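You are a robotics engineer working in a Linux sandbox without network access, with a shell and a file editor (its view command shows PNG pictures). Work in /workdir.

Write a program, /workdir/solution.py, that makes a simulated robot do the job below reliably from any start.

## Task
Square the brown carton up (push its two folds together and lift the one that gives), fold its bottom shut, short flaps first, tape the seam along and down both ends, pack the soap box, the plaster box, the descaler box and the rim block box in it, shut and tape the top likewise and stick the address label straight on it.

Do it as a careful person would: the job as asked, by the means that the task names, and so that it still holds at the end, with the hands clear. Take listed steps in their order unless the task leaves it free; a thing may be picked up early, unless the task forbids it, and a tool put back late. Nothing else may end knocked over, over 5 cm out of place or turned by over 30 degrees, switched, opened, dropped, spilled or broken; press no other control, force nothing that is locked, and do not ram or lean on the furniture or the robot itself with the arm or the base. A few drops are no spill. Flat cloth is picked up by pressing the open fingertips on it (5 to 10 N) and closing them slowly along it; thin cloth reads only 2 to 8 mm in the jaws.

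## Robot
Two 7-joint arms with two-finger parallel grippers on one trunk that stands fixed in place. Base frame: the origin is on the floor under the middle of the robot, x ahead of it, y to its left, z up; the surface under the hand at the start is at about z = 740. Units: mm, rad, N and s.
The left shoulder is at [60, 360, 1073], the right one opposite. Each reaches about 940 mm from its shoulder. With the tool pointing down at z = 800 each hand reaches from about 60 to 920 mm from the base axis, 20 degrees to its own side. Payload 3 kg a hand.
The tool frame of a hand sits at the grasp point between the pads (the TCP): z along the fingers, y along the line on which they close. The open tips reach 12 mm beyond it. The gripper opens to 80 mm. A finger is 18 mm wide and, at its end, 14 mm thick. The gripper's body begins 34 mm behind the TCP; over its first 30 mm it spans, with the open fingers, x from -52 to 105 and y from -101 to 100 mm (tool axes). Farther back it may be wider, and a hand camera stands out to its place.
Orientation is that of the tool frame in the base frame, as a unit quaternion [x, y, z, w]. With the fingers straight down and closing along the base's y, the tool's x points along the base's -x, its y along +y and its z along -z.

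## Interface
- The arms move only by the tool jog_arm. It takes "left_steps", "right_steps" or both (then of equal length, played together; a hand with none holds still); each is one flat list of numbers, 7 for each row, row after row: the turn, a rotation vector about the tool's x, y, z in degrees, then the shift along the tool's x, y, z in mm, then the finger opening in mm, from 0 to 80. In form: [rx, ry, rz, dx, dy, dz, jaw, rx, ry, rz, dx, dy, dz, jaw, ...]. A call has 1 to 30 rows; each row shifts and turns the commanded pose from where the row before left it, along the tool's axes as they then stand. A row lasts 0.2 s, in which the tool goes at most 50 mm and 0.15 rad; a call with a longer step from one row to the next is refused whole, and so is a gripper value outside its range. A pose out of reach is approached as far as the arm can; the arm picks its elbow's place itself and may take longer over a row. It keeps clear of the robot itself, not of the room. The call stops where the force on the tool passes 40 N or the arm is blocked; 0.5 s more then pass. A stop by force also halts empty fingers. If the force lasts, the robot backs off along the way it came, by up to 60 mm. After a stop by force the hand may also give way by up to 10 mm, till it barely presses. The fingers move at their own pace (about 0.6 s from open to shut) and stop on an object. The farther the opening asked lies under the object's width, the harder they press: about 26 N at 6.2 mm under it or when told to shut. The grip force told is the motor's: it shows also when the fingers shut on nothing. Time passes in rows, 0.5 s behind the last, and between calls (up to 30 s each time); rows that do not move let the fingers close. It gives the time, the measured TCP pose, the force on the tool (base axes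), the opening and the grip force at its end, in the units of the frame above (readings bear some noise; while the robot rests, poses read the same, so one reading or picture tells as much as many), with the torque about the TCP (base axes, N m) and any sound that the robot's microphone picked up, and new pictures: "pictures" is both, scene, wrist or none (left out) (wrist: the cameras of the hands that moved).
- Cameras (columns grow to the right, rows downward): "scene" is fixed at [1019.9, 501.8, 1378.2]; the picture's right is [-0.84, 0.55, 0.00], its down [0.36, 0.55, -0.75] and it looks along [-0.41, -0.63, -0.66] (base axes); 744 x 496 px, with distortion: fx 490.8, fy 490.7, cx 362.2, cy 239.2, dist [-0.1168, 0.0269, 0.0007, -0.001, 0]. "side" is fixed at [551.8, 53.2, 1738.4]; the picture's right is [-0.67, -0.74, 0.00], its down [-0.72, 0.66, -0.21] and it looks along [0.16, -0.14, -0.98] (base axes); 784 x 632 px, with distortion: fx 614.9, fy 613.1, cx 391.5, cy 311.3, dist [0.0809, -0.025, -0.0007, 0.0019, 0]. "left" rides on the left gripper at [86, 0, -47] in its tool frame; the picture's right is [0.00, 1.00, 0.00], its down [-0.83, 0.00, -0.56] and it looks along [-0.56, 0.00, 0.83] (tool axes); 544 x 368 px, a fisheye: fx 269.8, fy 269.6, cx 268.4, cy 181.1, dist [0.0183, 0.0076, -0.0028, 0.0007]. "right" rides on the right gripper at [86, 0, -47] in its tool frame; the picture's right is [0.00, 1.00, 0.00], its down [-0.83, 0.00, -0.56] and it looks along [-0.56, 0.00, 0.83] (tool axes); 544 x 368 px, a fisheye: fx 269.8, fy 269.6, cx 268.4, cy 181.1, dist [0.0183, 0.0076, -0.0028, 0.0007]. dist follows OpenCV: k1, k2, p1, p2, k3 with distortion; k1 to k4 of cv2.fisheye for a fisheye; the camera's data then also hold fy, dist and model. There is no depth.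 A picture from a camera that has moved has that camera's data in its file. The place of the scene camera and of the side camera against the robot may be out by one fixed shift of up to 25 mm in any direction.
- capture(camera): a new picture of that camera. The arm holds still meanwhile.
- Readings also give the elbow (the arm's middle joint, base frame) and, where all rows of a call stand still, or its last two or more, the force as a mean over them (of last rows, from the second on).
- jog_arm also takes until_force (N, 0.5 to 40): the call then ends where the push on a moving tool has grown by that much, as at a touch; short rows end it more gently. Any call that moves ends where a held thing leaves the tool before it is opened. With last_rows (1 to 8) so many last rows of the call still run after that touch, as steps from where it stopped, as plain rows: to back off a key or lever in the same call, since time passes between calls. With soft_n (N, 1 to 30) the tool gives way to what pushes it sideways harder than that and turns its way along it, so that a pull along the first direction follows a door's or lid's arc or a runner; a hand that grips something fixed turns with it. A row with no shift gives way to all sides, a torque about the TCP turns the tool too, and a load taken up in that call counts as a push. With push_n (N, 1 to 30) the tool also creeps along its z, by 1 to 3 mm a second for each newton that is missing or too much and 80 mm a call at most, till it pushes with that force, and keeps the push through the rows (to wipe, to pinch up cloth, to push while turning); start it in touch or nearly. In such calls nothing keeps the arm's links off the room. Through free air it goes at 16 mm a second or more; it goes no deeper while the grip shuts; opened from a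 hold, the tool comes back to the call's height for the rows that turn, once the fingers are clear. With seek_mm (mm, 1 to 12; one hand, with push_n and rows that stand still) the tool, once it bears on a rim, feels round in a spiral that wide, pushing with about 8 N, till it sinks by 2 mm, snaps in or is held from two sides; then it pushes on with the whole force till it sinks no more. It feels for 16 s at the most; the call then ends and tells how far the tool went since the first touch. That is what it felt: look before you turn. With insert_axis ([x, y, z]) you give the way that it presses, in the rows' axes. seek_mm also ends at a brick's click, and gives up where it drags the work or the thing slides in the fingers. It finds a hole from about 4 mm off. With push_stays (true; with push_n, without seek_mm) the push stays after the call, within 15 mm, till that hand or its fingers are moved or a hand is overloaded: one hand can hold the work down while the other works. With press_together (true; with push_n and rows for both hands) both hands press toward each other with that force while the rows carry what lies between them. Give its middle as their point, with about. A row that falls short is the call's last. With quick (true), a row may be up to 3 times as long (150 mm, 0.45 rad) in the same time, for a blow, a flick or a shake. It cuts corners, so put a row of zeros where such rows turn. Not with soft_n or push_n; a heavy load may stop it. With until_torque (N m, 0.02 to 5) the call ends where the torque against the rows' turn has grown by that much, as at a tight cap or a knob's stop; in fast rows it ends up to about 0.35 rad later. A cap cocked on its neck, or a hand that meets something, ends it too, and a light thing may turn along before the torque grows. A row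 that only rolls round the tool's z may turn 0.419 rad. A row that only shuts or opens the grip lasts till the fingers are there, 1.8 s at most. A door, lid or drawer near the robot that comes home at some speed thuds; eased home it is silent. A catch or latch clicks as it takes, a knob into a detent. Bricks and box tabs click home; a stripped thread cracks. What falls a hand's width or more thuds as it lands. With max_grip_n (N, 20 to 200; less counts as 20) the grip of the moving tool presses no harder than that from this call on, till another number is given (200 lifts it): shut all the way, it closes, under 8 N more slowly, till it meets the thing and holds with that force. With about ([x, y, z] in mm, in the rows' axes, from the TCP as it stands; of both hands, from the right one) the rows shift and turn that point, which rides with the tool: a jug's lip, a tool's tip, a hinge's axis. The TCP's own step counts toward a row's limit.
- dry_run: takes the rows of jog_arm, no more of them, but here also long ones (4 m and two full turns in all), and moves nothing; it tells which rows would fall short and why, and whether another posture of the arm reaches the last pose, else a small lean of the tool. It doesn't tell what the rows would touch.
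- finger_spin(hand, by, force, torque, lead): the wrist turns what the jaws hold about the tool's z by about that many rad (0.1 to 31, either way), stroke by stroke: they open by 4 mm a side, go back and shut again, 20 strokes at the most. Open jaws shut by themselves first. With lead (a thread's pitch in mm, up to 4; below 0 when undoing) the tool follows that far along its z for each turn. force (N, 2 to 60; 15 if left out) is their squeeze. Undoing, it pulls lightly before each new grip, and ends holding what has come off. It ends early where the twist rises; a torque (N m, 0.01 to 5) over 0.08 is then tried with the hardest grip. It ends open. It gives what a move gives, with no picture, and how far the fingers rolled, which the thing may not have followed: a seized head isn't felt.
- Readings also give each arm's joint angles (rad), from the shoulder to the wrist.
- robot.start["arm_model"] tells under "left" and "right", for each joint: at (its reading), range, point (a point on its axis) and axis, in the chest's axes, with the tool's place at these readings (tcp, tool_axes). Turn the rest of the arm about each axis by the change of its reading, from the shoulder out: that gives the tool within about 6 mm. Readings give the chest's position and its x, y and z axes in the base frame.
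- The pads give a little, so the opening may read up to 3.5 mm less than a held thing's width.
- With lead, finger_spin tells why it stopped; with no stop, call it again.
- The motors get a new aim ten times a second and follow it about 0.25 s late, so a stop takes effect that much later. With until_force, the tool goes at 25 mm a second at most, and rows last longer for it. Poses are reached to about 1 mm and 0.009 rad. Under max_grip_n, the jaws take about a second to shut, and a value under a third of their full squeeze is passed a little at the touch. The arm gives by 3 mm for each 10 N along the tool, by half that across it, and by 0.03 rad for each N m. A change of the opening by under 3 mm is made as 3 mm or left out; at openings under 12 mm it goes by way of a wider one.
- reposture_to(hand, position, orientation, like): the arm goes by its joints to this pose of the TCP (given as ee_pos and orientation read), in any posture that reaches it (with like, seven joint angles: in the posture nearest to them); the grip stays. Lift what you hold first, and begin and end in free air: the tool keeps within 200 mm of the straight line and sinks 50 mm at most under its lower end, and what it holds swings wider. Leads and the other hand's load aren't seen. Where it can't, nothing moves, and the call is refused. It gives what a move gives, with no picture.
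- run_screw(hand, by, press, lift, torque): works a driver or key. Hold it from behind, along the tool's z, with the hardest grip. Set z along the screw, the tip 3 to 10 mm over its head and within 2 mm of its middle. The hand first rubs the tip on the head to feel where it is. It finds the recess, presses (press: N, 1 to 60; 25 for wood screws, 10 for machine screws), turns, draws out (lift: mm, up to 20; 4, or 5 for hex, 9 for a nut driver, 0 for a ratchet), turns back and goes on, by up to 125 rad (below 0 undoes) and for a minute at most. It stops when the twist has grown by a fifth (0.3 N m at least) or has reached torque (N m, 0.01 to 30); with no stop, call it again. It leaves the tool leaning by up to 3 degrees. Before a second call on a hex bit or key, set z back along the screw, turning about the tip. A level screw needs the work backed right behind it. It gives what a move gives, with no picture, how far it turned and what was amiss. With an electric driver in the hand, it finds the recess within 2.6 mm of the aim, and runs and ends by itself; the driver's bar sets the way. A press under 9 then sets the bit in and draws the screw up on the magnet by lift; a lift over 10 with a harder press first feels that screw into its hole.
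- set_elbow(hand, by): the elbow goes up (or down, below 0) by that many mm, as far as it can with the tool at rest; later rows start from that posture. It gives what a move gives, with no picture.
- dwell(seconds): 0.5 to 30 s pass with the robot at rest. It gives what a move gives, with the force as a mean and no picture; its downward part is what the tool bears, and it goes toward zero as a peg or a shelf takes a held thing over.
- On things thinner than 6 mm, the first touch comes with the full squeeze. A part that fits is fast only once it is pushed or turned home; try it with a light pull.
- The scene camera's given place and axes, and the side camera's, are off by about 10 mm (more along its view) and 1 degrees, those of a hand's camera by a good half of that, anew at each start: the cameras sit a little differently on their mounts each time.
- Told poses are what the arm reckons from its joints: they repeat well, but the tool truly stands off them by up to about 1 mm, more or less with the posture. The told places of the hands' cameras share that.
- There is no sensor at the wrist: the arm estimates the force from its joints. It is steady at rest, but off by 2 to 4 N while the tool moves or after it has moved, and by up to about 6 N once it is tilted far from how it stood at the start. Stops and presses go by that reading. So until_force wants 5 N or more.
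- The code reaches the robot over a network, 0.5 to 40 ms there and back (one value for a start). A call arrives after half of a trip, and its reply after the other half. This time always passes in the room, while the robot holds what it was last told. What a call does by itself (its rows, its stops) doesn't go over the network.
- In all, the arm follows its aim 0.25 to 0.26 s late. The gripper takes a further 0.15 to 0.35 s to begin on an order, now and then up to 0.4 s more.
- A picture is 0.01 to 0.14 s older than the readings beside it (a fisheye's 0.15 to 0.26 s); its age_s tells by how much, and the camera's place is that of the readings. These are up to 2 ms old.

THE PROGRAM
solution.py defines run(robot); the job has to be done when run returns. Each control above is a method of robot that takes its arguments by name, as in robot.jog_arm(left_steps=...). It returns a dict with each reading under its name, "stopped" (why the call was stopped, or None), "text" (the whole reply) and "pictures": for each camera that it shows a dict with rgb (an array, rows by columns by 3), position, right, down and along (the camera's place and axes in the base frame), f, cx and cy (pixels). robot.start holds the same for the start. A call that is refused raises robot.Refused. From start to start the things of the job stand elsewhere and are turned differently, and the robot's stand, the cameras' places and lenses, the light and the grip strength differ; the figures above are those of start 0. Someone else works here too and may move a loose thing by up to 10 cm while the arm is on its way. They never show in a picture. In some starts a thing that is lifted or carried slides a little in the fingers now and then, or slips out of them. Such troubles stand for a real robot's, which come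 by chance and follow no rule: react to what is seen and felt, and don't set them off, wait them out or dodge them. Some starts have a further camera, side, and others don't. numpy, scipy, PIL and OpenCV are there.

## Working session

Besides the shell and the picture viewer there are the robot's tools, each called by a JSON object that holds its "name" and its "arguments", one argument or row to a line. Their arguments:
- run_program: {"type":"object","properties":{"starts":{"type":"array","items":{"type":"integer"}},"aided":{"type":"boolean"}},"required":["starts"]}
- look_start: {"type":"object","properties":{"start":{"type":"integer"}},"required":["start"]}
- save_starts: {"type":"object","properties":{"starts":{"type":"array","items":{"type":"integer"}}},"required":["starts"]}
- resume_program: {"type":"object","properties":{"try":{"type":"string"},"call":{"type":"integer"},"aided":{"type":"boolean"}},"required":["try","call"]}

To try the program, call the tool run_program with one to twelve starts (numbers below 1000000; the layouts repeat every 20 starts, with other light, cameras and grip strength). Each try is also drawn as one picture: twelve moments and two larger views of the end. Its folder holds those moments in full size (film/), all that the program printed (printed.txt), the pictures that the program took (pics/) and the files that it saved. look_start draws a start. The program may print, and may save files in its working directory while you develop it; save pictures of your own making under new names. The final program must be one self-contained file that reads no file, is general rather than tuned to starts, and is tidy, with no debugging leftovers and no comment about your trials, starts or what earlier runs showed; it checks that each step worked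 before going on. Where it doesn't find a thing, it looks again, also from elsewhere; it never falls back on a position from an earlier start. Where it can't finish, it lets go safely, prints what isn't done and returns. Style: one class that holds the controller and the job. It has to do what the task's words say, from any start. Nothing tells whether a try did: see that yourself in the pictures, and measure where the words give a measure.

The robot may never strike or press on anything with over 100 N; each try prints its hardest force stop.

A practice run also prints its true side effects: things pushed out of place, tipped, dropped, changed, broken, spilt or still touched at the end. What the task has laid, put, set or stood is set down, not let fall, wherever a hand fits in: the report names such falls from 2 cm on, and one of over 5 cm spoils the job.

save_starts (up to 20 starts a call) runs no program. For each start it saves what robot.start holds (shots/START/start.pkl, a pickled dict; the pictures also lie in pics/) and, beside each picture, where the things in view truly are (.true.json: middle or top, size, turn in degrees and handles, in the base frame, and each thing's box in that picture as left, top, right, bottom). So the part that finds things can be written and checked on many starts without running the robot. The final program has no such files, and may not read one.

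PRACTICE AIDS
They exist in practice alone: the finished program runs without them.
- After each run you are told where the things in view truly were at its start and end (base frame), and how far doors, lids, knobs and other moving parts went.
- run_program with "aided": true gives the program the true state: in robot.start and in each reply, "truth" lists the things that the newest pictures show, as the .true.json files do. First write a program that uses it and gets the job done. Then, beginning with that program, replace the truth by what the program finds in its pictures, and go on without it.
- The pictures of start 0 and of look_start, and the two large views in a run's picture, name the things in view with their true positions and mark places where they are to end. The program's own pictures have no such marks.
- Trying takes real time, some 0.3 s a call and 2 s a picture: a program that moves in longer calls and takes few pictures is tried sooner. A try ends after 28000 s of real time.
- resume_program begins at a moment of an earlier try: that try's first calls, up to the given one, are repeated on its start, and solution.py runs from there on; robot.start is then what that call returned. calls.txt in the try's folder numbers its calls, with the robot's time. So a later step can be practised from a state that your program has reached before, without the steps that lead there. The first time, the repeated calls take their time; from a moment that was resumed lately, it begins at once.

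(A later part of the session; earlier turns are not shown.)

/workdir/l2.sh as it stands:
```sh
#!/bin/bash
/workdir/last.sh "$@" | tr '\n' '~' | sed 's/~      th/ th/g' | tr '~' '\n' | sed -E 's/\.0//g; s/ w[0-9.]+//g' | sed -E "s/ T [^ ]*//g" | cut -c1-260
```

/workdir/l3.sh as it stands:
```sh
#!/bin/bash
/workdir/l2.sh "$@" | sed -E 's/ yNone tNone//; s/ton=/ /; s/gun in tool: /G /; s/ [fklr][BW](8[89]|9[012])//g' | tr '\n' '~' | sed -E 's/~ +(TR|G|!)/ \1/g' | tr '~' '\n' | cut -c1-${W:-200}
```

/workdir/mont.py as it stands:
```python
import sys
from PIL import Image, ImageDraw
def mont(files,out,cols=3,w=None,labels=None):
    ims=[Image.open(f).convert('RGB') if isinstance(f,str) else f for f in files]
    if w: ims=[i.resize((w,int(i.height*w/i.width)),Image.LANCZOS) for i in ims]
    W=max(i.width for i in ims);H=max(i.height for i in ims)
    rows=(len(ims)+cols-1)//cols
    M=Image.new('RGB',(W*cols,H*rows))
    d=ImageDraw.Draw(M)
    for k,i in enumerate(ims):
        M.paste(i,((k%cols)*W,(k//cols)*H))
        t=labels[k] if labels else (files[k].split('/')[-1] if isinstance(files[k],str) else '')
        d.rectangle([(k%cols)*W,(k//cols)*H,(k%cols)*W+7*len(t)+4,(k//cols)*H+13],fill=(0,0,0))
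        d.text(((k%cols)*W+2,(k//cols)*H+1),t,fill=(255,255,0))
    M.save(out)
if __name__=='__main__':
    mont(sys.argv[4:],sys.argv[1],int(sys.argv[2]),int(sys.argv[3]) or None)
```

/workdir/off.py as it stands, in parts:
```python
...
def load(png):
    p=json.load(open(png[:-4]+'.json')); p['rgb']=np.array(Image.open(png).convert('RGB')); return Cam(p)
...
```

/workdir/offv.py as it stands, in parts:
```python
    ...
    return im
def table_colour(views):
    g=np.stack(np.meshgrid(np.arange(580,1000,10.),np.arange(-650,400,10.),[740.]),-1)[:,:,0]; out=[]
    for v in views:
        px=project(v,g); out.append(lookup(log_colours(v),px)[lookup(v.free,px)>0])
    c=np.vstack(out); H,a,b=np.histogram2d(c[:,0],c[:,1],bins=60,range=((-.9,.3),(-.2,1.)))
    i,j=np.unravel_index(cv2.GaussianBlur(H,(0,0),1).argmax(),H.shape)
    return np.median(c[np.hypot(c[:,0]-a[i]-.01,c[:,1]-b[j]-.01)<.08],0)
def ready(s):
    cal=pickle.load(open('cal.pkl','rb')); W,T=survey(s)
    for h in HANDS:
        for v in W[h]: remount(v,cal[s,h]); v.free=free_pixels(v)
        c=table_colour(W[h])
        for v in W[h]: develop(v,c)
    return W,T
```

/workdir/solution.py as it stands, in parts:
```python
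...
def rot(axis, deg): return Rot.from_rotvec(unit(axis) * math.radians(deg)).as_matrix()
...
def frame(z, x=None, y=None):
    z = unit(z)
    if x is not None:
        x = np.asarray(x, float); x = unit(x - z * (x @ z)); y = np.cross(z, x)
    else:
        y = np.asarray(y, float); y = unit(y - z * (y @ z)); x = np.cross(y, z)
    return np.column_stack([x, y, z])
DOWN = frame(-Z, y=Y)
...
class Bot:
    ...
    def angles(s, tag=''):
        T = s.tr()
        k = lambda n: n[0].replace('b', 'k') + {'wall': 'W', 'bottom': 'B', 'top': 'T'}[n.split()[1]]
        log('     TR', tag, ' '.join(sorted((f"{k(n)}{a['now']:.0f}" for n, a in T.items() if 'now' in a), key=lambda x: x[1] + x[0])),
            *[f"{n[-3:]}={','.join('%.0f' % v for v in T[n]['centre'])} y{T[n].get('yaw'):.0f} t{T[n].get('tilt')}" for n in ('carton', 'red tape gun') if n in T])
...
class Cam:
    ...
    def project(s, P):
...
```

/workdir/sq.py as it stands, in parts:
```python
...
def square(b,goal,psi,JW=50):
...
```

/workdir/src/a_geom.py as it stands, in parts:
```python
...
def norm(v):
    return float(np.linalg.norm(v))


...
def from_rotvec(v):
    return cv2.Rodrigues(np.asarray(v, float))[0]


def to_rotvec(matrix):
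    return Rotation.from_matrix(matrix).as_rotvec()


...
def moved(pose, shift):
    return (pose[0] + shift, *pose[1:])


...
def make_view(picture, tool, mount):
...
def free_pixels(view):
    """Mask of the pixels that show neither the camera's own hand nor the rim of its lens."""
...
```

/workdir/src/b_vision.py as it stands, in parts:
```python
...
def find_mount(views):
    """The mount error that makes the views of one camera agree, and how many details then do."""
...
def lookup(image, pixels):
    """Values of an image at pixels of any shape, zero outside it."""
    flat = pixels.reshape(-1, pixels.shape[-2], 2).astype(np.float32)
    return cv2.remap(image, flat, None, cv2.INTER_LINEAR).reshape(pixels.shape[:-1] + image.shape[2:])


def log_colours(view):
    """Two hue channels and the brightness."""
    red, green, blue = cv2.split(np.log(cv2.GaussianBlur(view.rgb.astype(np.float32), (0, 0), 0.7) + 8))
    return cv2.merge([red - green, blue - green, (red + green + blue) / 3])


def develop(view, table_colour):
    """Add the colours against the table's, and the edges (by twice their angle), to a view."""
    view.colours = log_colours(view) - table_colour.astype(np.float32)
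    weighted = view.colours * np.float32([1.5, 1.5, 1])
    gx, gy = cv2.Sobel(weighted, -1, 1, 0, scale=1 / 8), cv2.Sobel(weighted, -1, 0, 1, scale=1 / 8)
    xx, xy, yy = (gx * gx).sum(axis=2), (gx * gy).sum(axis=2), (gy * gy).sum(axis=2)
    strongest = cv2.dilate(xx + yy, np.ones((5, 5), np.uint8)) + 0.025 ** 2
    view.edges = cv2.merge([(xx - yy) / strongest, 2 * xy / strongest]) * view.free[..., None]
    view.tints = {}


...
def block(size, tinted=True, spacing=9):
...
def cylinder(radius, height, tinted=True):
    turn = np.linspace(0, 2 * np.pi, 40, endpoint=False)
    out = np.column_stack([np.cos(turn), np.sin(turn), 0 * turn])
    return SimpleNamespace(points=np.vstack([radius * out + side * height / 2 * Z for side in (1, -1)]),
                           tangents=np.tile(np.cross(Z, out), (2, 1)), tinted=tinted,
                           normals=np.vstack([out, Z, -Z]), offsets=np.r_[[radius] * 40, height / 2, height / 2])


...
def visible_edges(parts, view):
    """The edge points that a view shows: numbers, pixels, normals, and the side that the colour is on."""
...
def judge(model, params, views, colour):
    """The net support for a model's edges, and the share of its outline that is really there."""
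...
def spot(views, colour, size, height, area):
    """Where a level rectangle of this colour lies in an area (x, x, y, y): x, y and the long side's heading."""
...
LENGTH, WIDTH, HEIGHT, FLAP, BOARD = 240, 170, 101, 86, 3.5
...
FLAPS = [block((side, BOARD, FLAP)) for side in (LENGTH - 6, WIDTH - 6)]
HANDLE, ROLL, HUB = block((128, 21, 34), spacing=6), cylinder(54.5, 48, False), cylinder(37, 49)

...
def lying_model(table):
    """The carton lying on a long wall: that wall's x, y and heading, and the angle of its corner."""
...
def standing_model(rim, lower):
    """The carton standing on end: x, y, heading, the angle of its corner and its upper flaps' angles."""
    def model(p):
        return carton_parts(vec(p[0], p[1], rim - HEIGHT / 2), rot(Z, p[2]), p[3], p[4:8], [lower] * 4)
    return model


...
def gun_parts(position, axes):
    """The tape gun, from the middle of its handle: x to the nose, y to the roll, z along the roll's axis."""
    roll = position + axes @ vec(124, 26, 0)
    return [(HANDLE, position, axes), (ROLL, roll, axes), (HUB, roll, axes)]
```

```bash
cd /workdir; for t in 026 030 038 046 048 050; do echo "## $t"; sed -n '/^def main/,$p' runs/${t}_start8/solution.py | grep -v RESUME | cut -c1-240 | head -14; done; for t in 030 038; do W=150; grep -vE '^ +!' runs/${t}_start8/log.txt | tr '\n' '~' | sed -E 's/~ +TR/ /g; s/ [fklr]T[-0-9]+//g; s/ w[0-9.]+//g; s/ yNone tNone//g; s/gun=[^~]*//g' | tr '~' '\n' | cut -c1-200 | head -24; done
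```

```text
## 026
def main(robot):
    b = Bot(robot)
    b.snap("scene")
    square(b,V(686,-175,740),20)
    c,a,n=cframe(b); log(c,a)
    b.go(left=(c+n*180+Z*340-a*60,rot(a,-40)@frame(-Z,x=n-a)),right=(c-n*180+Z*340+a*60,rot(a,40)@frame(-Z,x=n)))
    short_flaps(b,c,a,n,186)
    b.snap('side'); c,a,n=cframe(b); log(c,a); b.angles()
    long_flaps(b,c,a,n,186)
    b.snap('side'); b.angles()
## 030
def main(robot):
    b = Bot(robot); b.snap('side')
    c,a,n=cframe(b); log(c,a)
    b.go(left=(c+n*180+Z*340-a*60,rot(a,-40)@frame(-Z,x=n-a)),right=(c-n*180+Z*340+a*60,rot(a,40)@frame(-Z,x=-a)))
    b.verbose=True
    short_flaps(b,c,a,n,186)
    b.snap('side'); c,a,n=cframe(b); log(c,a); b.angles()
    long_flaps(b,c,a,n,186)
    b.snap('side'); b.angles()
## 038
def main(robot):
    b = Bot(robot); rim=186
    c=V(703,-184.5,740); a=V(0.94551858,-0.32556815,0); n=np.cross(Z,a)
    long_flaps(b,c,a,n,rim,True)
    b.snap('side'); c,a,n=cframe(b); log(c,a); b.mem.update(c=c,a=a)
    RH=rot(n,-30)@frame(-Z,x=-a); hold=lambda x,z,j=60:(c+a*x+Z*(rim+3.5+z)-RH@V(9,0,12),RH,j)
    G0=rot(Z,9); g=V(695,-619,769)+G0@V(48,0,-3); R=frame(-Z,x=-G0[:,0])
    b.verbose=True
    b.go(right=[(V(680,-450,1080),frame(-Z,x=-X-Y*.3),50),(g+120*Z,R,50)],tag='to gun')
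    b.go(left=[hold(-70,130,76),hold(-70,65,76)],tag='over'); b.angles()
    b.go(left=[hold(-70,30,60),hold(-70,0,50),hold(-70,-5,50)],step=6,tag='hold',pictures='scene'); b.angles()
    b.go(right=[(g+50*Z,R,44)]); b.go(right=(g,R,44),step=15)
    b.go(right=[(None,None,0)]*5,tag='grip')
    b.go(right=(g+150*Z,R,0),step=10,tag='lift',pictures='scene'); gun_in_tool(b)
## 046
def main(robot):
    b = Bot(robot); b.verbose=True
    b.go(left=[up(b.cmd['left'],100),(V(600,80,1080),DOWN,50)])
    gun_down(b)
    b.snap('side'); c,a,n=cframe(b); log(c,a)
    flip2(b,c,a,n)
## 048
def main(robot):
    b = Bot(robot); b.verbose=True
    c=V(706.5,-170.5,740); a=rot(Z,-18)@X
    flip2(b,c,a,np.cross(Z,a))
    b.go(left=(V(640,100,1000),frame(-Z,x=Y),80),right=(V(600,-420,1000),DOWN,80)); b.snap('side'); b.snap('scene')
    c,a,n=cframe(b); log(c,a)
    pack(b,c,a,n)
## 050
def main(robot):
    b = Bot(robot); b.verbose=True
    b.go(right=(V(500,-500,1000),DOWN,80)); b.snap('side'); b.snap('scene')
    c,a,n=cframe(b); log(c,a)
    pack(b,c,a,n)
[ 691.5 -177.   740. ] [ 0.94551858 -0.32556815 -0.        ]
[2] 63s  | l 693,13,1080 F 1.4,3.6,-2.9 | r 689,-367,1080 F 0.8,0.2,-0.3
[3] 67s over | l 498,-138,1033 F 0.6,1.8,0.5 T 0.05,0.44,0.10 q 0.3,0.4,0.7,1.8,-0.4,0.9,-0.8 | r 868,-210,1044 F 0.1,-0.2,1.1 T -0.05,0.19,-0.03 q 0.0,1.0,0.5,0.6,-0.5,1.4,-0.9
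[4] 68s  | l 498,-138,979 F -2.6,1.8,-0.7 T -0.06,-0.01,0.14 q 0.3,0.4,0.6,1.9,-0.5,0.8,-0.7 | r 868,-211,1001 err -0,-1,2/0 F 1.8,-0.9,5.0 T 0.19,0.22,-0.03 q -0.0,1.0,0.5,0.8,-0.5,1.2,-0.9   fB0 kB0
[5] 72s ph(10, 30, 60, 90) | l 561,-160,931 err 0,-0,5/1 F -0.2,2.2,7.1 T 0.04,-0.07,-0.05 q 0.4,0.7,0.5,1.6,-0.6,0.8,-0.7 | r 811,-190,950 err -0,0,3/0 F 0.2,-0.1,5.2 T 0.08,0.29,-0.08 q -0.1,0.8,0.5
[6] 73s ph(110, 120) | l 556,-158,913 err 1,-1,4/1 F 3.5,-0.2,5.0 T 0.16,-0.28,0.09 q 0.4,0.7,0.5,1.7,-0.6,0.8,-0.7 | r 815,-191,933 err -2,2,3/0 F -5.3,0.6,6.6 T 0.11,0.28,-0.03 q -0.1,0.8,0.5,1.3,-0
[7] 74s ph(134,) | l 550,-155,909 err 2,0,3/1 F 5.0,-1.3,2.0 T 0.41,-0.01,0.07 q 0.4,0.7,0.5,1.7,-0.6,0.7,-0.7 | r 821,-192,931 err -2,2,4/0 F -9.1,1.2,8.1 T 0.07,0.49,-0.04 q -0.1,0.9,0.5,1.3,-0.6,1.
[9] 77s out | l 508,-141,1033 F -1.2,2.0,-1.2 T 0.20,0.07,0.15 q 0.3,0.4,0.6,1.8,-0.4,0.9,-0.8 | r 854,-206,1043 F -0.8,0.3,0.9 T -0.12,0.14,-0.14 q -0.0,0.9,0.5,0.9,-0.5,1.3,-0.9   fB0 kB0 lB60 rB68 
[ 691.5 -178.   740. ] [ 0.94551858 -0.32556815 -0.        ]   fB0 kB0 lB60 rB68 kW92 lW88 rW88 ton=723,-97,876 y161 t90
[11] 80s left out | l 703,-23,1046 F 1.4,3.3,-2.6 T -0.20,0.22,-0.01 q -0.3,0.9,0.9,1.3,0.3,1.1,-1.7
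[12] 86s roll | r 694,-172,1111 F -0.2,0.0,0.3 T -0.11,0.04,0.00 q -0.2,0.2,0.4,1.8,0.5,0.9,1.9
[13] 87s A over | r 691,-180,1001 F 0.6,0.7,1.4 T -0.28,0.16,-0.04 q -0.2,0.3,0.5,2.0,0.5,0.7,1.7   fB0 kB0 lB60 rB68 kW92 lW88 rW88 ton=723,-97,876 y161 t90
[14] 90s A down | r 691,-182,938 err 1,0,5/1 F 1.3,0.6,10.4 T -0.49,0.39,0.15 q -0.2,0.4,0.4,2.0,0.5,0.6,1.7   fB-1 kB-2 lB91 rB92 kW92 lW88 rW88 ton=735,-104,876 y161 t90
[15] 91s B near | l 691,-56,1004 F 1.3,5.7,-1.3 T -0.16,0.39,0.07 q -0.2,0.9,0.9,1.4,0.3,1.0,-1.7   fB-1 kB-2 lB91 rB92 kW92 lW88 rW88 ton=735,-104,876 y161 t90
[16] 93s B10 | l 683,-79,1000 F 1.2,5.9,-4.2 T -0.21,0.31,0.01 q -0.2,0.9,0.9,1.4,0.3,1.0,-1.7   fB7 kB-1 lB91 rB92 kW92 lW88 rW88 ton=734,-104,876 y161 t90
[17] 94s B25 | l 679,-92,990 err 1,2,3/0 F 2.6,10.9,-2.0 T -0.35,0.33,0.00 q -0.1,1.0,0.9,1.4,0.3,0.9,-1.7   fB17 kB0 lB91 rB92 kW92 lW88 rW88 ton=733,-108,876 y161 t90
[18] 96s B40 | l 677,-100,975 err 2,3,3/0 F 4.4,9.2,1.2 T 0.08,0.42,0.21 q -0.1,1.0,0.9,1.4,0.3,0.9,-1.7   fB21 kB4 lB92 rB93 kW92 lW88 rW88 ton=728,-115,876 y162 t90
[19] 97s B58 | l 674,-106,957 err 1,2,2/0 F 1.9,9.6,-1.0 T -0.28,0.32,0.38 q -0.1,1.0,0.9,1.4,0.3,0.9,-1.7   fB14 kB1 lB93 rB95 kW92 lW88 rW88 ton=717,-127,876 y168 t90
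[21] 102s A out | r 647,-307,998 err -0,-1,1/1 F -2.2,-3.8,1.1 T -0.09,0.17,0.32 q -0.4,0.2,0.4,2.1,1.1,0.9,1.1   fB6 kB6 lB66 rB67 kW90 lW90 rW90 ton=715,-132,876 y167 t90
[22] 104s  | l 701,-100,960 err 9,15,1/1 F 9.1,27.1,-0.2 T 0.21,0.05,0.00 q 0.1,1.0,0.7,1.2,0.1,1.0,-1.5 | r 657,-291,994 err -1,-15,3/1 F -8.0,-25.8,6.5 T -0.13,0.34,0.51 q -0.4,0.2,0.4,2.1,1.1,0.9,1
[23] 105s ph30 STOP:stopped in row 4 (left hand): the force on the tool passed i | l 706,-95,961 err 15,22,2/2 F 2.8,5.5,-1.3 T -0.20,0.38,-0.09 q 0.1,1.0,0.7,1.2,0.1,1.0,-1.5 | r 662,-287,989 err -6,
ABORT
[50] 92s  | l 593,-58,1035 F 2.2,3.0,-5.8
[51] 93s  | l 593,-58,1023 F 0.7,1.6,-2.0
[52] 94s B on | l 593,-59,1022 err -1,-1,6/1 F 0.3,3.0,10.5
[53] 98s B45 | l 572,-119,996 err -1,-2,4/1 F 0.1,4.1,4.2   fB45 kB-1 lB91 rB92 kW92 lW88 rW88 ton=735,-104,876 y161 t90
[54] 103s A out | r 539,-216,1046 F 0.3,-0.3,0.5   fB46 kB0 lB89 rB85 kW92 rW88 ton=737,-105,876 y159 t90
[55] 105s B(55, 65) | l 567,-136,970 err -0,-1,3/1 F 1.4,6.6,3.4   fB65 kB-0 lB89 rB87 kW92 rW88 ton=737,-105,876 y159 t90
[56] 106s B(75, 82) | l 564,-145,945 err -0,-1,2/1 F 0.8,3.4,2.3   fB82 kB-0 lB90 rB89 kW92 rW88 ton=737,-105,876 y159 t90
[57] 111s out | l 610,-12,1068 F 1.8,1.2,-2.9   fB39 kB-0 lB89 rB84 kW92 lW88 rW88 ton=738,-103,876 y159 t90
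[58] 112s  | r 539,-216,1023 F 0.3,-0.2,0.6
[59] 114s R on | r 540,-215,1021 err 1,2,5/1 F -1.9,-0.3,11.3
[60] 118s R45 | r 562,-156,996 err 2,1,4/1 F 1.2,-0.4,8.3   fB30 kB45 lB86 rB88 kW91 rW89 ton=735,-103,877 y158 t90
[61] 120s R(55, 65) | r 568,-138,971 err 2,1,3/1 F -0.3,0.1,4.6   fB30 kB67 lB88 rB89 kW91 rW89 ton=735,-102,878 y159 t90
[62] 121s R(75, 82) | r 571,-129,945 err 2,2,3/1 F 0.6,0.1,4.2   fB30 kB84 lB89 rB90 kW92 rW88 ton=736,-100,877 y160 t90
[63] 124s out | r 554,-174,1070 F 0.2,0.6,0.6   fB30 kB41 lB88 rB89 kW92 rW88 ton=733,-99,876 y161 t90
[ 701.  -179.5  740. ] [ 0.94551858 -0.32556815 -0.        ]
[65] 130s to gun | r 743,-610,885 F 0.1,0.4,1.5 T -0.15,0.07,-0.04 q -0.5,0.8,0.2,1.4,-0.1,1.0,-0.4
[66] 133s over | l 636,-158,1011 F -3.8,0.7,3.5 T 0.32,-0.04,0.04 q 0.9,0.6,-0.2,1.6,-0.2,0.5,0.6   fB40 kB41 lB89 rB89 kW92 lW88 rW88 ton=736,-92,876 y160 t88 
[67] 136s hold | l 635,-160,954 err -1,-3,15/2 F -5.4,4.5,21.1 T -0.53,0.12,-0.17 q 0.9,0.6,-0.2,1.6,-0.2,0.4,0.6   fB84 kB70 lB90 rB89 kW92 rW88 ton=744,-74,876 y159 t90 
[68] 137s  | r 742,-609,816 err -1,2,-0/0 F -0.3,1.1,1.3 T -0.21,0.00,-0.09 q -0.5,0.9,0.1,1.4,-0.1,0.9,-0.4
[69] 139s  | r 742,-609,765 err -0,2,-1/0 F -1.3,-0.1,0.5 T -0.09,-0.07,0.02 q -0.5,1.0,0.2,1.4,-0.2,0.8,-0.4
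[70] 141s grip | r 742,-609,765 err -1,2,-1/0 F 2.0,-0.2,1.1 T -0.01,0.39,-0.04 q -0.5,1.0,0.2,1.4,-0.2,0.8,-0.4
[71] 145s lift | r 743,-609,915 err 1,2,-1/0 F 0.9,-0.9,-3.8 T -0.12,0.44,-0.18 q -0.5,0.7,0.2,1.4,-0.1,1.0,-0.4
     gun in tool: centre [-45.  18.  -4.] handle [48. -0. -4.] yaw 9.0 tilt 0
[73] 155s hang | r 868,-234,1172 F 0.1,-0.1,-2.8 T -0.21,0.30,0.14 q -0.3,0.8,0.4,1.2,1.3,1.1,1.3
```

```bash
cd /workdir; python3 - <<'E'
s=open('src/b_vision.py').read()
s=s.replace("HANDLE, ROLL, HUB = block((128, 21, 34), spacing=6), cylinder(54.5, 48, False), cylinder(37, 49)","HANDLE, ROLL, HUB = block((127.5, 20.6, 30), spacing=6), cylinder(53.5, 48, False), cylinder(36.5, 49.5)")
s=s.replace("vec(124, 26, 0)","vec(124, 25.6, 0)")
s=s.replace('''def develop(view''','''def table_colour(views, table):
    """The commonest colour in the table's plane."""
    grid = np.stack(np.meshgrid(np.arange(580, 1000, 10), np.arange(-650, 400, 10), [table]), axis=-1)[:, :, 0]
    pixels = [project(view, grid) for view in views]
    colours = np.vstack([lookup(log_colours(view), at)[lookup(view.free, at) > 0] for view, at in zip(views, pixels)])
    counts, us, vs = np.histogram2d(colours[:, 0], colours[:, 1], bins=100, range=((-1, 1), (-1, 1)))
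    i, j = np.unravel_index(cv2.GaussianBlur(counts, (0, 0), 1).argmax(), counts.shape)
    return np.median(colours[np.hypot(colours[:, 0] - us[i], colours[:, 1] - vs[j]) < 0.08], axis=0)


def develop(view''').replace("def develop(view, table_colour):","def develop(view, ground):").replace("log_colours(view) - table_colour.astype(np.float32)","log_colours(view) - np.float32(ground)")
open('src/b_vision.py','w').write(s)
s=open('offv.py').read()
i=s.index('def table_colour'); j=s.index('def ready')
s=s[:i]+s[j:]; s=s.replace('table_colour(W[h])','table_colour(W[h],740)')
open('offv.py','w').write(s)
E
cat > src/c_motion.py <<'E'


def touching(point, axes, jaw, corner=0.0):
    """The pose that brings the finger tips, at this offset along the tool's x, to a point."""
    return point - axes @ vec(corner, 0, TIP), axes, jaw


def looking(x, y, z, yaw=0, pitch=0, roll=0):
    return vec(x, y, z), rot(Z, yaw) @ rot(Y, -pitch) @ rot(X, roll) @ DOWN, 80


def heading_of(direction):
    return math.degrees(math.atan2(direction[1], direction[0]))


TIP = 12
HOME = {'left': vec(600, 90, 320), 'right': vec(600, -420, 320)}
POSTURE = {'left': (0.35, 0.2, 0.15, 1.9, 0, 1, 0.5), 'right': (-0.05, 0.2, -0.05, 1.9, 0, 1, -0.1)}


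class CartonJob:
    """The two arms, their cameras and the steps of the job; a step that fails raises RuntimeError."""

    def __init__(self, robot):
        self.robot = robot
        self.reply = robot.start
        self.aim = {hand: self.pose(hand) for hand in HANDS}
        self.mount = {hand: np.zeros(6) for hand in HANDS}
        self.ground = {}
        self.heard = []
        self.table = 740.0
        self.lying = None
        self.carton = None
        self.rim = None
        self.lower_flaps = 0

    # ------------------------------------------------------------ moving

    def pose(self, hand):
        axes = Rotation.from_quat(self.reply[hand + '_orientation']).as_matrix()
        return vec(*self.reply[hand + '_ee_pos']), axes, float(np.clip(self.reply[hand + '_gripper_width'], 0, 80))

    def force(self, hand):
        return vec(*self.reply[hand + '_ft_force'])

    def move(self, left=None, right=None, step=40, turn=7.5, **options):
        """Take the hands through poses together, by at most step and turn a row.

        What a pose leaves out stays as it is.  Tells whether the end was reached; only a move with
        until_force may stop early.
        """
        routes = {hand: route if isinstance(route, list) else [route]
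                  for hand, route in zip(HANDS, (left, right)) if route is not None}
        paths = {hand: [self.aim[hand]] for hand in routes}
        for leg in range(max(map(len, routes.values()))):
            legs = {}
            for hand, route in routes.items():
                start, given = paths[hand][-1], route[min(leg, len(route) - 1)]
                end = [old if new is None else new for old, new in zip(start, (*given, None, None, None))]
                legs[hand] = start, end[0] - start[0], to_rotvec(start[1].T @ end[1]), end[2]
            count = math.ceil(max(max(norm(shift) / step, math.degrees(norm(twist)) / turn, 1)
                                  for _, shift, twist, _ in legs.values()) - 1e-6)
            for hand, (start, shift, twist, jaw) in legs.items():
                paths[hand] += [(start[0] + part * shift, start[1] @ from_rotvec(part * twist), jaw)
                                for part in np.arange(1, count + 1) / count]
        rows = len(next(iter(paths.values()))) - 1
        return all(self.play({hand: path[first:first + 31] for hand, path in paths.items()}, options)
                   for first in range(0, rows, 30))

    def play(self, paths, options):
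        steps = {}
        for hand, path in paths.items():
            rows = [np.r_[np.degrees(to_rotvec(a[1].T @ b[1])), a[1].T @ (b[0] - a[0]), b[2]]
                    for a, b in zip(path, path[1:])]
            steps[hand + '_steps'] = np.concatenate(rows).tolist()
        self.reply = self.robot.jog_arm(**steps, **options)
        text = self.reply['text']
        self.heard += [line for line in text.splitlines() if line.startswith('heard')]
        short = 'out of reach' in text
        for hand, path in paths.items():
            self.aim[hand] = (*self.pose(hand)[:2], path[-1][2]) if short or self.reply['stopped'] else path[-1]
        if short or (self.reply['stopped'] and 'until_force' not in options):
            raise RuntimeError(self.reply['stopped'] or 'a pose was out of reach')
        return not self.reply['stopped']

    def wait(self, hand, rows, jaw=None, **options):
        self.move(**{hand: [(None, None, jaw)] * rows}, **options)

    def trim(self, *hands):
        """In free air: let the next move make up for how far these hands stand off their aim."""
        for hand in hands:
            (position, axes, _), (aimed, aimed_axes, jaw) = self.pose(hand), self.aim[hand]
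            twist = from_rotvec(0.7 * to_rotvec(aimed_axes.T @ axes))
            self.aim[hand] = aimed + 0.8 * (position - aimed), aimed_axes @ twist, jaw

    def rest(self, *hands):
        """Bring hands, which must have a free way, to their places over the table, with the elbows up."""
        poses = {hand: (HOME[hand] + self.table * Z, DOWN, 80) for hand in hands}
        self.move(**poses)
        for hand, (position, axes, _) in poses.items():
            if np.abs(vec(*self.reply[hand + '_joint angles']) - POSTURE[hand]).max() > 0.4:
                self.reply = self.robot.reposture_to(hand=hand, position=position.tolist(), like=list(POSTURE[hand]),
                                                     orientation=Rotation.from_matrix(axes).as_quat().tolist())
                self.aim[hand] = (*self.pose(hand)[:2], 80)
        self.trim(*hands)

    # ------------------------------------------------------------ seeing

    def look(self, *hands):
        self.move(**{hand: self.aim[hand] for hand in hands}, pictures='wrist')
        views = [make_view(self.reply['pictures'][hand], self.pose(hand), self.mount[hand]) for hand in hands]
        for hand, view in zip(hands, views):
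            if hand in self.ground:
                develop(view, self.ground[hand])
        return views

    def survey(self):
        """Look over the table from all sides, which tells how the cameras sit, and find the carton."""
        self.rest(*HANDS)
        views = {hand: [] for hand in HANDS}
        for left, right in (((560, 120, 1000, 0, 0), (560, -400, 1000, 0, 0)),
                            ((640, 260, 980, -55, -5), (660, -200, 980, -55, -5)),
                            ((700, 130, 1010, 0, -28), (700, -400, 1010, 0, -28)),
                            ((640, 20, 980, 50, 0), (640, -560, 980, 55, 0)),
                            ((640, 100, 900, 0, 22), (660, -400, 900, 0, 22)),
                            ((600, 100, 960, -20, 0, -25), (620, -420, 960, 20, 0, 25))):
            self.move(looking(*left), looking(*right))
            for hand, view in zip(HANDS, self.look(*HANDS)):
                views[hand].append(view)
        for hand in HANDS:
            self.mount[hand], agreeing = find_mount(views[hand])
            if agreeing < 60:
                raise RuntimeError('the pictures of the %s hand do not agree' % hand)
            self.ground[hand] = table_colour(views[hand], self.table)
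            for view in views[hand]:
                view.free = free_pixels(view)
                develop(view, self.ground[hand])
        self.find_flat(views['right'])
        self.rest(*HANDS)

    def find_flat(self, views):
        guess = spot(views, 'brown', (LENGTH + WIDTH, HEIGHT + 2 * FLAP), self.table + 8, (480, 1020, -620, 100))
        if guess is None:
            raise RuntimeError('the flat carton is not to be seen')
        heading = guess[2] - 180
        wall = guess[:2] - WIDTH / 2 * (rot(Z, heading) @ X)[:2]
        self.lying, share = fit(lying_model(self.table), (*wall, heading, 2), (14, 14, 5, 0), views, 'brown')
        if share < 0.6:
            raise RuntimeError('the carton does not lie flat')
E
cat > src/d_square.py <<'E'

    # ------------------------------------------------------------ squaring the carton up

    def look_flat(self):
        self.move(right=looking(650, -290, self.table + 270, 0, -22))
        self.find_flat(self.look('right'))

    def bring_flat(self):
        """Slide the flat carton, by its side edges, to where both hands reach its folds."""
        goal = vec(660, -176, -90)

        def grip(place, squeeze, height):
            along = rot(Z, place[2]) @ X
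            away = np.cross(Z, along)
            wall = vec(place[0], place[1], self.table + height) - 93 * away
            return (touching(wall - (117 - squeeze) * along, rot(away, 4) @ frame(-Z, -along), 50, -9),
                    touching(wall + (288 - squeeze) * along, rot(away, -14) @ frame(-Z, along), 50, -9))

        for _ in range(3):
            if norm(self.lying[:2] - goal[:2]) < 7 and abs(self.lying[2] - goal[2]) < 2.5:
                return
            self.move(*grip(self.lying, -8, 90))
            self.move(*grip(self.lying, -8, 45))
            self.trim(*HANDS)
            self.move(*grip(self.lying, -8, 2), step=10)
            self.move(*grip(self.lying, 4, 2), step=4)
            self.move_both([grip(self.lying[:3] + part * (goal - self.lying[:3]), 4, 2)
                            for part in (0.25, 0.5, 0.75, 1)], step=10, turn=1.5)
            self.move_both([grip(goal, -6, 3), grip(goal, -6, 130)], step=20)
            self.rest('left')
            self.look_flat()
        raise RuntimeError('the flat carton does not slide into place')

    def move_both(self, pairs, **options):
        return self.move([pair[0] for pair in pairs], [pair[1] for pair in pairs], **options)

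    def square_up(self):
        """Open the carton until it is square, take it between the hands and stand it up, bottom on top."""
        along = rot(Z, self.lying[2]) @ X
        away = np.cross(Z, along)
        hinge = vec(*self.lying[:2], self.table + BOARD) + LENGTH / 2 * along

        def tips(side, point, lean, corner=-9):
            return touching(point, rot(away, side * lean) @ frame(-Z, side * along), 50, corner)

        def left(rise, lean, squeeze):
            return tips(-1, hinge + (LENGTH - squeeze) * (sin(rise) * Z - cos(rise) * along), lean)

        def right(rise, lean, squeeze, overlap=6):
            outward, under = cos(rise) * along + sin(rise) * Z, sin(rise) * along - cos(rise) * Z
            point = hinge + (WIDTH - squeeze) * outward
            point = point + rot(away, lean) @ (min(3, rise / 8) * along - overlap * Z)
            if rise > 30:
                point = point + under * max(0, BOARD - (point - hinge) @ under)
            return tips(1, point, lean)

        # Feel the table beside the folds, push the folds together and lift the right one.
        beside = moved(left(0, 5, -9), -BOARD * Z), moved(right(1.9, -5, -9), -3.1 * Z)
        self.move_both([[moved(pose, height * Z) for pose in beside] for height in (90, 30)])
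        self.trim(*HANDS)
        self.move(*[moved(pose, 6 * Z) for pose in beside], step=8)
        for depth in (3, 5, 7):
            self.move(*[moved(pose, -depth * Z) for pose in beside], step=3)
            self.note('touch', [(self.pose(h)[0][2] - pose[0][2], self.force(h)[2]) for h, pose in zip(HANDS, beside)])
            if min(self.force(hand)[2] for hand in HANDS) > 6:
                break
        self.move(moved(left(0, 5, -9), -Z), right(1.9, -5, -9), step=3)
        self.note('beside', [(self.pose(h)[0][2] - pose[0][2], self.force(h)[2]) for h, pose in zip(HANDS, beside)])
        self.move(moved(left(0, 5, 11), -Z), right(1.9, -5, 11), step=5)
        self.move([moved(left(0, 5, squeeze), -Z) for squeeze in (11, 11, 10, 3)],
                  [right(6, -4, 11), right(12, 2, 11), right(22, 10, 9), right(36, 15, 2)], step=8)
        views = self.look(*HANDS)
        shut, opened = (judge(lying_model(self.table), np.r_[self.lying[:3], corner], views, 'brown')[0]
                        for corner in (2, 35))
        self.note('pop', shut, opened)
        if opened < shut:
            self.move(moved(left(0, 5, -9), 100 * Z), right(40, 15, -30))
            raise RuntimeError('the folds did not give')

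        # Raise the left fold until the carton stands on a short wall, then push it square.
        self.move_both([(left(rise, min(45, 7 + 0.8 * rise), 1), right(other, lean, 1, 8))
                        for rise, other, lean in ((12, 42, 17), (25, 48, 19), (38, 54, 22), (52, 58, 28), (64, 62, 35))],
                       step=10)
        self.move_both([(left(64, left_lean, 0), right(rise, lean, 1, 6 if rise > 5 else 4))
                        for left_lean, rise, lean in ((55, 45, 32), (68, 28, 27), (80, 12, 22), (90, 4, 20))], step=12)
        middle = hinge + WIDTH / 2 * along + 155 * Z

        def pusher(depth, up=0):
            return tips(-1, middle - (88.5 - depth) * along + up * Z, 90, 0)

        def plate(depth, up=0):
            return touching(middle + (88.5 - depth) * along + up * Z, frame(-along, -away), 80)

        def slant(corner):
            return cos(corner) / sin(corner)

        self.move([pusher(-103, 35), pusher(-164 * slant(63))], step=10)
        self.move(right=[tips(1, hinge + 188 * along + 25 * Z, 25), tips(1, hinge + 192 * along + 110 * Z, 50),
                         plate(-8, 35), plate(101 * slant(63) - 5)], step=15)
        self.move_both([(pusher(-164 * slant(corner)), plate(101 * slant(corner) - 3)) for corner in (70, 80, 90)],
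                       step=10)
        self.move(pusher(5), plate(5), step=3)
        if (self.force('right') - self.force('left')) @ along < 8:
            raise RuntimeError('the carton is not between the hands')

        def carry(point, turned, roll=0):
            tip = point - 83.5 * turned @ along - 9 * sin(roll) * turned @ along
            position, axes, jaw = plate(5)
            return (touching(tip, rot(Z, roll) @ turned @ pusher(5)[1], 50),
                    (point + turned @ (position - middle), turned @ axes, jaw))

        heading, roll = -20, 14
        swing = heading - 90 - self.lying[2]
        start = middle + 30 * Z
        goal = vec(686, -175, self.table + FLAP + HEIGHT / 2 - 1) + 35 * rot(Z, heading) @ X
        self.move_both([carry(start + part * (goal + 62 * Z - start),
                              rot(Z, part * (swing + roll)) @ rot(-along, 90 * part)) for part in np.linspace(0, 1, 7)],
                       step=15, turn=6)
        self.move_both([carry(goal + (62 - 52 * part) * Z, rot(Z, swing + roll * (1 - part)) @ rot(-along, 90),
                              roll * part) for part in (1 / 3, 2 / 3, 1)], step=10)
        holding = carry(goal, rot(Z, swing) @ rot(-along, 90), roll)
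        self.move(*holding, step=4)
        out = rot(Z, heading) @ Y
        self.move(moved(holding[0], 15 * out), moved(holding[1], -15 * out), step=5)
        self.move(moved(holding[0], 30 * out + 150 * Z), moved(holding[1], -30 * out + 150 * Z))
        self.rim, self.lower_flaps = self.table + FLAP + HEIGHT - 0.5, 0
        self.carton = vec(691, -177, heading, 90, 0, 0, 0, 0)
E
cat > src/e_flaps.py <<'E'

    # ------------------------------------------------------------ folding flaps

    def place(self):
        """The middle of the standing carton's rim, and its directions: to its far end and to its left."""
        along = rot(Z, self.carton[2]) @ X
        return vec(*self.carton[:2], self.rim), along, np.cross(Z, along)

    def locate(self, views, drift=20, flaps=(8, 8, 8, 8)):
        """Follow the standing carton, which is known within this drift and its flaps within these angles."""
        model = standing_model(self.rim, self.lower_flaps)
        span = (drift, drift, drift / 3, 0 if self.lower_flaps else drift / 3, *flaps)
        found, share = fit(model, self.carton, span, views, 'brown')
        if share < 0.55:
            raise RuntimeError('the carton is not where it should be')
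        self.carton = found

    def fold_short_flaps(self):
        """Bend both short flaps far in, each with the inner finger of one hand, so that they stay down."""
        def pose(end, inward, up):
            centre, along, left = self.place()
            lean, jaw = rot(left, -12), 80 if end < 0 else 66
            point = centre + end * (LENGTH / 2 - inward) * along + (up - 4) * Z + end * (jaw / 2 + 14) * lean @ along
            return touching(point, lean @ frame(-Z, -end * left), jaw, 26)

        def pressing(angle):
            if angle <= 90:
                return 46 * sin(angle) - BOARD * cos(angle), 50 * cos(angle) + BOARD * sin(angle)
            return 46 * sin(angle), ((46 * sin(angle) - 14) * cos(angle) + BOARD) / sin(angle) - 0.08 * (angle - 90)

        centre, along, left = self.place()
        self.move((centre + 180 * left - 60 * along + 170 * Z, rot(along, -40) @ frame(-Z, left - along), 80),
                  (centre - 180 * left + 60 * along + 170 * Z, rot(along, 40) @ frame(-Z, -along), 80))
        self.locate(self.look(*HANDS), 30)
        self.move(pose(-1, -20, 125), pose(1, -14, 104))
        self.trim(*HANDS)
        self.locate(self.look(*HANDS), 6)
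        self.move(pose(-1, -20, 55), pose(1, -14, 55), step=15)
        self.move_both([(pose(-1, *pressing(angle)), pose(1, *pressing(angle)))
                        for angle in (10, 30, 60, 90, 110, 120, 134)], step=8)
        self.move_both([(pose(-1, *pressing(90)), pose(1, *pressing(90))), (pose(-1, 20, 45), pose(1, 20, 45)),
                        (pose(-1, -10, 125), pose(1, 0, 104))], step=12)
        self.carton[[5, 7]] = 62
        self.locate(self.look(*HANDS), 15, (8, 15, 8, 15))

    def fold_long_flaps(self):
        """While the right hand keeps the short flaps down, fold the long ones over them by their edges."""
        def pose(side, inward, up, lean, offset, overlap=0):
            centre, along, left = self.place()
            axes = rot(along, -side * lean) @ frame(-Z, left)
            point = centre + offset * along + side * (WIDTH / 2 - inward) * left + up * Z + overlap * axes[:, 2]
            return touching(point, axes, 80, 9 * side)

        def on_edge(side, angle, press):
            return pose(side, 85 * sin(angle) - BOARD * cos(angle), 85 * cos(angle) + BOARD * sin(angle) - press,
                        np.interp(angle, (15, 80), (90, 58)), -145, 16)

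        def keeper(sideways, up):
            centre, along, left = self.place()
            return touching(centre + sideways * left + up * Z, rot(along, 30) @ frame(-Z, left), 80, -9)

        def bend(hand, side, angles):
            self.move(**{hand: [on_edge(side, angle, 4) for angle in angles]}, step=5)

        def land(hand, side):
            self.move(**{hand: on_edge(side, 0, -18)}, step=20)
            self.trim(hand)
            self.move(**{hand: on_edge(side, 0, -2)}, step=5)
            self.move(**{hand: on_edge(side, 0, 4)}, step=2)

        centre, along, left = self.place()
        self.move([pose(1, -70, 170, 30, -125), pose(1, -110, 110, 60, -125)])
        self.move(right=[(centre - 40 * left + 190 * Z, rot(along, 15) @ frame(-Z, -along), 80), keeper(5, 170)])
        self.move(right=[keeper(5, 130), keeper(-3, 60)], step=25)
        self.trim('right')
        self.move(right=keeper(-6, -8), step=6)
        self.carton[[5, 7]] = 91
        self.locate(self.look(*HANDS), 18)
        self.move(pose(1, -50, 125, 80, -135))
        land('left', 1)
        bend('left', 1, (10, 20, 30, 40, 45))
        out = self.aim['right'][1][:, 2]
        self.move(right=[moved(self.aim['right'], -30 * out), moved(self.aim['right'], -120 * out),
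                         pose(-1, -30, 130, 70, -100), on_edge(-1, 0, -25)], step=15)
        bend('left', 1, (55, 65, 75, 86))
        self.move([on_edge(1, angle, 0) for angle in (70, 55, 40)]
                  + [on_edge(1, 30, -50), pose(1, -80, 130, 50, -125)], step=12)
        self.carton[4:] = 0, 88, 40, 88
        self.locate(self.look(*HANDS), 12, (6, 6, 12, 6))
        land('right', -1)
        bend('right', -1, (10, 20, 30, 40, 45, 55, 65, 75, 86))
        self.move(right=[on_edge(-1, angle, 0) for angle in (70, 55, 40)] + [on_edge(-1, 30, -60)], step=12)
        self.carton[4:] = 42, 88, 34, 88
        self.move(right=[pose(-1, -60, 170, 45, -100)])
        self.rest('right')
        self.look_over(12, (12, 0, 12, 0))

    def look_over(self, drift, flaps):
        """Locate the carton with the right hand's camera from its right and from above."""
        centre, along, left = self.place()
        views = []
        for point, axes in ((centre - 230 * left - 30 * along + 140 * Z, rot(along, 12) @ frame(-Z, -left)),
                            (centre - 120 * left + 60 * along + 170 * Z, frame(-Z, -left - 0.5 * along))):
            self.move(right=(point, axes, 80))
            views += self.look('right')
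        self.locate(views, drift, flaps)

    def hold_flaps(self):
        """Press both long flaps shut near the carton's near end, with a left finger on each."""
        def pose(up, jaw):
            centre, along, left = self.place()
            return touching(centre - 70 * along + up * Z, rot(left, -30) @ frame(-Z, -along), jaw, 9)

        self.move([pose(140, 80), pose(92, 80)])
        self.trim('left')
        self.move(pose(80, 80))
        self.move([pose(85 * cos(angle) + BOARD * sin(angle) - 2, float(np.clip(166 - 170 * sin(angle - 8), 30, 80)))
                   for angle in (*range(30, 91, 5), 93)], step=4)
        self.carton[4:] = 90
        self.look_over(18, (6, 0, 6, 0))
E
cat > src/z_run.py <<'E'

    # ------------------------------------------------------------ the job

    def steps(self):
        return [('survey', self.survey), ('bring', self.bring_flat), ('square', self.square_up),
                ('short', self.fold_short_flaps), ('long', self.fold_long_flaps), ('hold', self.hold_flaps)]
E
cat > dev.py <<'E'


# ======================= development harness (not part of the final file)
import sys, pickle, traceback
from PIL import Image, ImageDraw
LOG = open('log.txt', 'w'); TRUTH = {}; NOW = {'n': 0, 'k': 0}
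def log(*a): print(*a, file=LOG, flush=True)
def fm(v, n=0): return ','.join(f'{x:.{n}f}' for x in np.ravel(v))
def caller():
    f = sys._getframe(2)
    while f.f_code.co_name in ('play', 'move', 'move_both', '<genexpr>', '<listcomp>', 'wait', 'look', 'call', 'fit'): f = f.f_back
    return f'{f.f_code.co_name}:{f.f_lineno}'
def truth_line():
    T = {n: t for n, (t, k) in TRUTH.items() if k >= NOW['n'] - 1}
    k = lambda n: n[0].replace('b', 'k') + {'wall': 'W', 'bottom': 'B', 'top': 'T'}[n.split()[1]]
    s = ' '.join(sorted((f"{k(n)}{a['now']:.0f}" for n, a in T.items() if 'now' in a), key=lambda x: x[1] + x[0]))
    if 'carton' in T:
        c = T['carton']; s += f" fw={fm(c['centre'])}/{c['yaw']:.0f}/{c['tilt']}"
        if 'back wall' in T: s += ' c=' + fm((vec(*c['centre']) + T['back wall']['centre'])[:2] / 2, 1)
    return s
class Proxy:
    def __init__(s, robot): s.r = robot; s.start = robot.start; s.Refused = robot.Refused; s.job = None
    def __getattr__(s, name):
        def call(**k):
            r = getattr(s.r, name)(**k); NOW['n'] += 1
            if k.get('pictures') and DEV.get('side') and s.start.get('truth') is not None:
                r['truth'] = (r.get('truth') or []) + (s.r.capture(camera='side' if 'side' in s.start['pictures'] else 'scene').get('truth') or []); NOW['n'] += 1
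            for t in r.get('truth') or []: TRUTH[t['name'].replace('brown carton ', '').replace('brown ', '')] = (t, NOW['n'])
            if 'clock' not in r or 'left_ee_pos' not in r: return r
            t = f"[{NOW['n']}] {r['clock']:.0f}s {caller()}" + (' STOP:' + r['stopped'][:110] if r['stopped'] else '')
            for h in HANDS:
                if h + '_steps' in k or k.get('hand') == h:
                    t += f" |{h[0]} {fm(r[h + '_ee_pos'])} F{fm(r[h + '_ft_force'])} w{r[h + '_gripper_width']:.0f} q{fm(r[h + '_joint angles'], 1)}"
            extra = [l for l in r['text'].split('\n') if l and not l.startswith(('clock', 'left_', 'right_', 'left joints', 'right joints', 'chest', 'truth', 'stops so far', 'stopped'))]
            log(t + (' ! ' + ' | '.join(extra)[:200] if extra else '') + ' TR ' + truth_line())
            return r
        return call
real_fit = fit
def fit(model, guess, span, views, colour):
    p, q = real_fit(model, guess, span, views, colour); NOW['k'] += 1
    log(f"  FIT{NOW['k']} {caller()} {colour} {fm(p, 1)} q{q:.2f} from {fm(guess)}", *[f"{n}={fm(t['centre'])}/{t['yaw']}" for n, (t, k) in TRUTH.items() if k >= NOW['n'] - 1 and n in {'blue': ['descaler box'], 'green': ['plaster box'], 'yellow': ['rim block box'], 'purple': ['soap box'], 'red': ['red tape gun'], 'white': ['address label']}.get(colour, [])], 'TR ' + truth_line() if colour == 'brown' else '')
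    for i, v in enumerate(views[-3:]):
        im = Image.fromarray(v.rgb); d = ImageDraw.Draw(im); _, px, n, sd = visible_edges(model(p), v)
        for a, s in zip(px, sd): d.point(tuple(a + .5), fill=(255, 0, 0) if s else (0, 255, 255))
        im.save(f"fit{NOW['k']:03d}_{i}.png")
    pickle.dump((guess, span, colour, [{k: x for k, x in vars(v).items() if k not in ('colours', 'edges', 'tints')} | {'ground': (log_colours(v) - v.colours)[0, 0]} for v in views]), open(f"fit{NOW['k']:03d}.pkl", 'wb'))
    return p, q
CartonJob.note = lambda s, *a: log('  NOTE', *[x if isinstance(x, str) else fm(x, 1) for x in a])
def run(robot):
    job = CartonJob(Proxy(robot)); states = {}; first = 0
    if 'state' in DEV:
        first, NOW['n'], state = pickle.loads(DEV['state']); vars(job).update(state)
    for i, (name, step) in list(enumerate(job.steps()))[first:DEV.get('end', 99)]:
        log('==', i, name)
        try: step()
        except Exception as e:
            log('FAILED', traceback.format_exc()[-700:] if not isinstance(e, RuntimeError) else e)
            break
        states[i + 1] = (i + 1, NOW['n'], pickle.loads(pickle.dumps({k: v for k, v in vars(job).items() if k not in ('robot', 'reply')})))
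        pickle.dump(states, open('states.pkl', 'wb')); log('== done; resume step', i + 1, 'at call', NOW['n'])
    if 'after' in globals(): after(job)
    job.robot.capture(camera='scene')
E
cat > build.sh <<'E'
#!/bin/bash
# build.sh final | build.sh [end=N] [from=TRY_startS:STEP] [side=1] [extra=file]
cd /workdir; cat src/*.py > solution.py
[ "$1" = final ] || python3 - "$@" <<'EOP'
import sys,pickle
D=dict(a.split('=') for a in sys.argv[1:]); out={k:int(v) for k,v in D.items() if k in('end','side')}
if 'from' in D:
    t,s=D['from'].split(':'); st=pickle.load(open(f'runs/{t}/states.pkl','rb'))[int(s)]; out['state']=pickle.dumps(st); print('resume',t,'call',st[1])
open('solution.py','a').write(open('dev.py').read()+f'\nDEV={out!r}\n'+(open(D['extra']).read() if 'extra' in D else ''))
EOP
python3 -c "import ast;ast.parse(open('solution.py').read())"
E
cat > lg.sh <<'E'
#!/bin/bash
# lg.sh TRY [regex]  : compact logs; Q=1 keeps joint angles, T=1 keeps truth on call lines
for d in /workdir/runs/$1*; do echo "## $(basename $d)"; grep -E "${2:-FIT|NOTE|FAIL|STOP|!|Error}" $d/log.txt | { [ -n "$Q" ] && cat || sed -E 's/ q-?[0-9.]+,[-0-9.,]+//g'; } | { [ -n "$T" ] && cat || sed -E '/^\[/s/ TR .*//'; } | sed -E 's/\.0\b//g; s/ [fklr]W(8[89]|9[012])\b//g; s/ [fklr][BT]-?0\b//g; s/ from [-0-9,]+//; s/ brown//' | cut -c1-${W:-210}; done
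E
chmod +x build.sh lg.sh
./build.sh side=1
```

```text
(no output)
```

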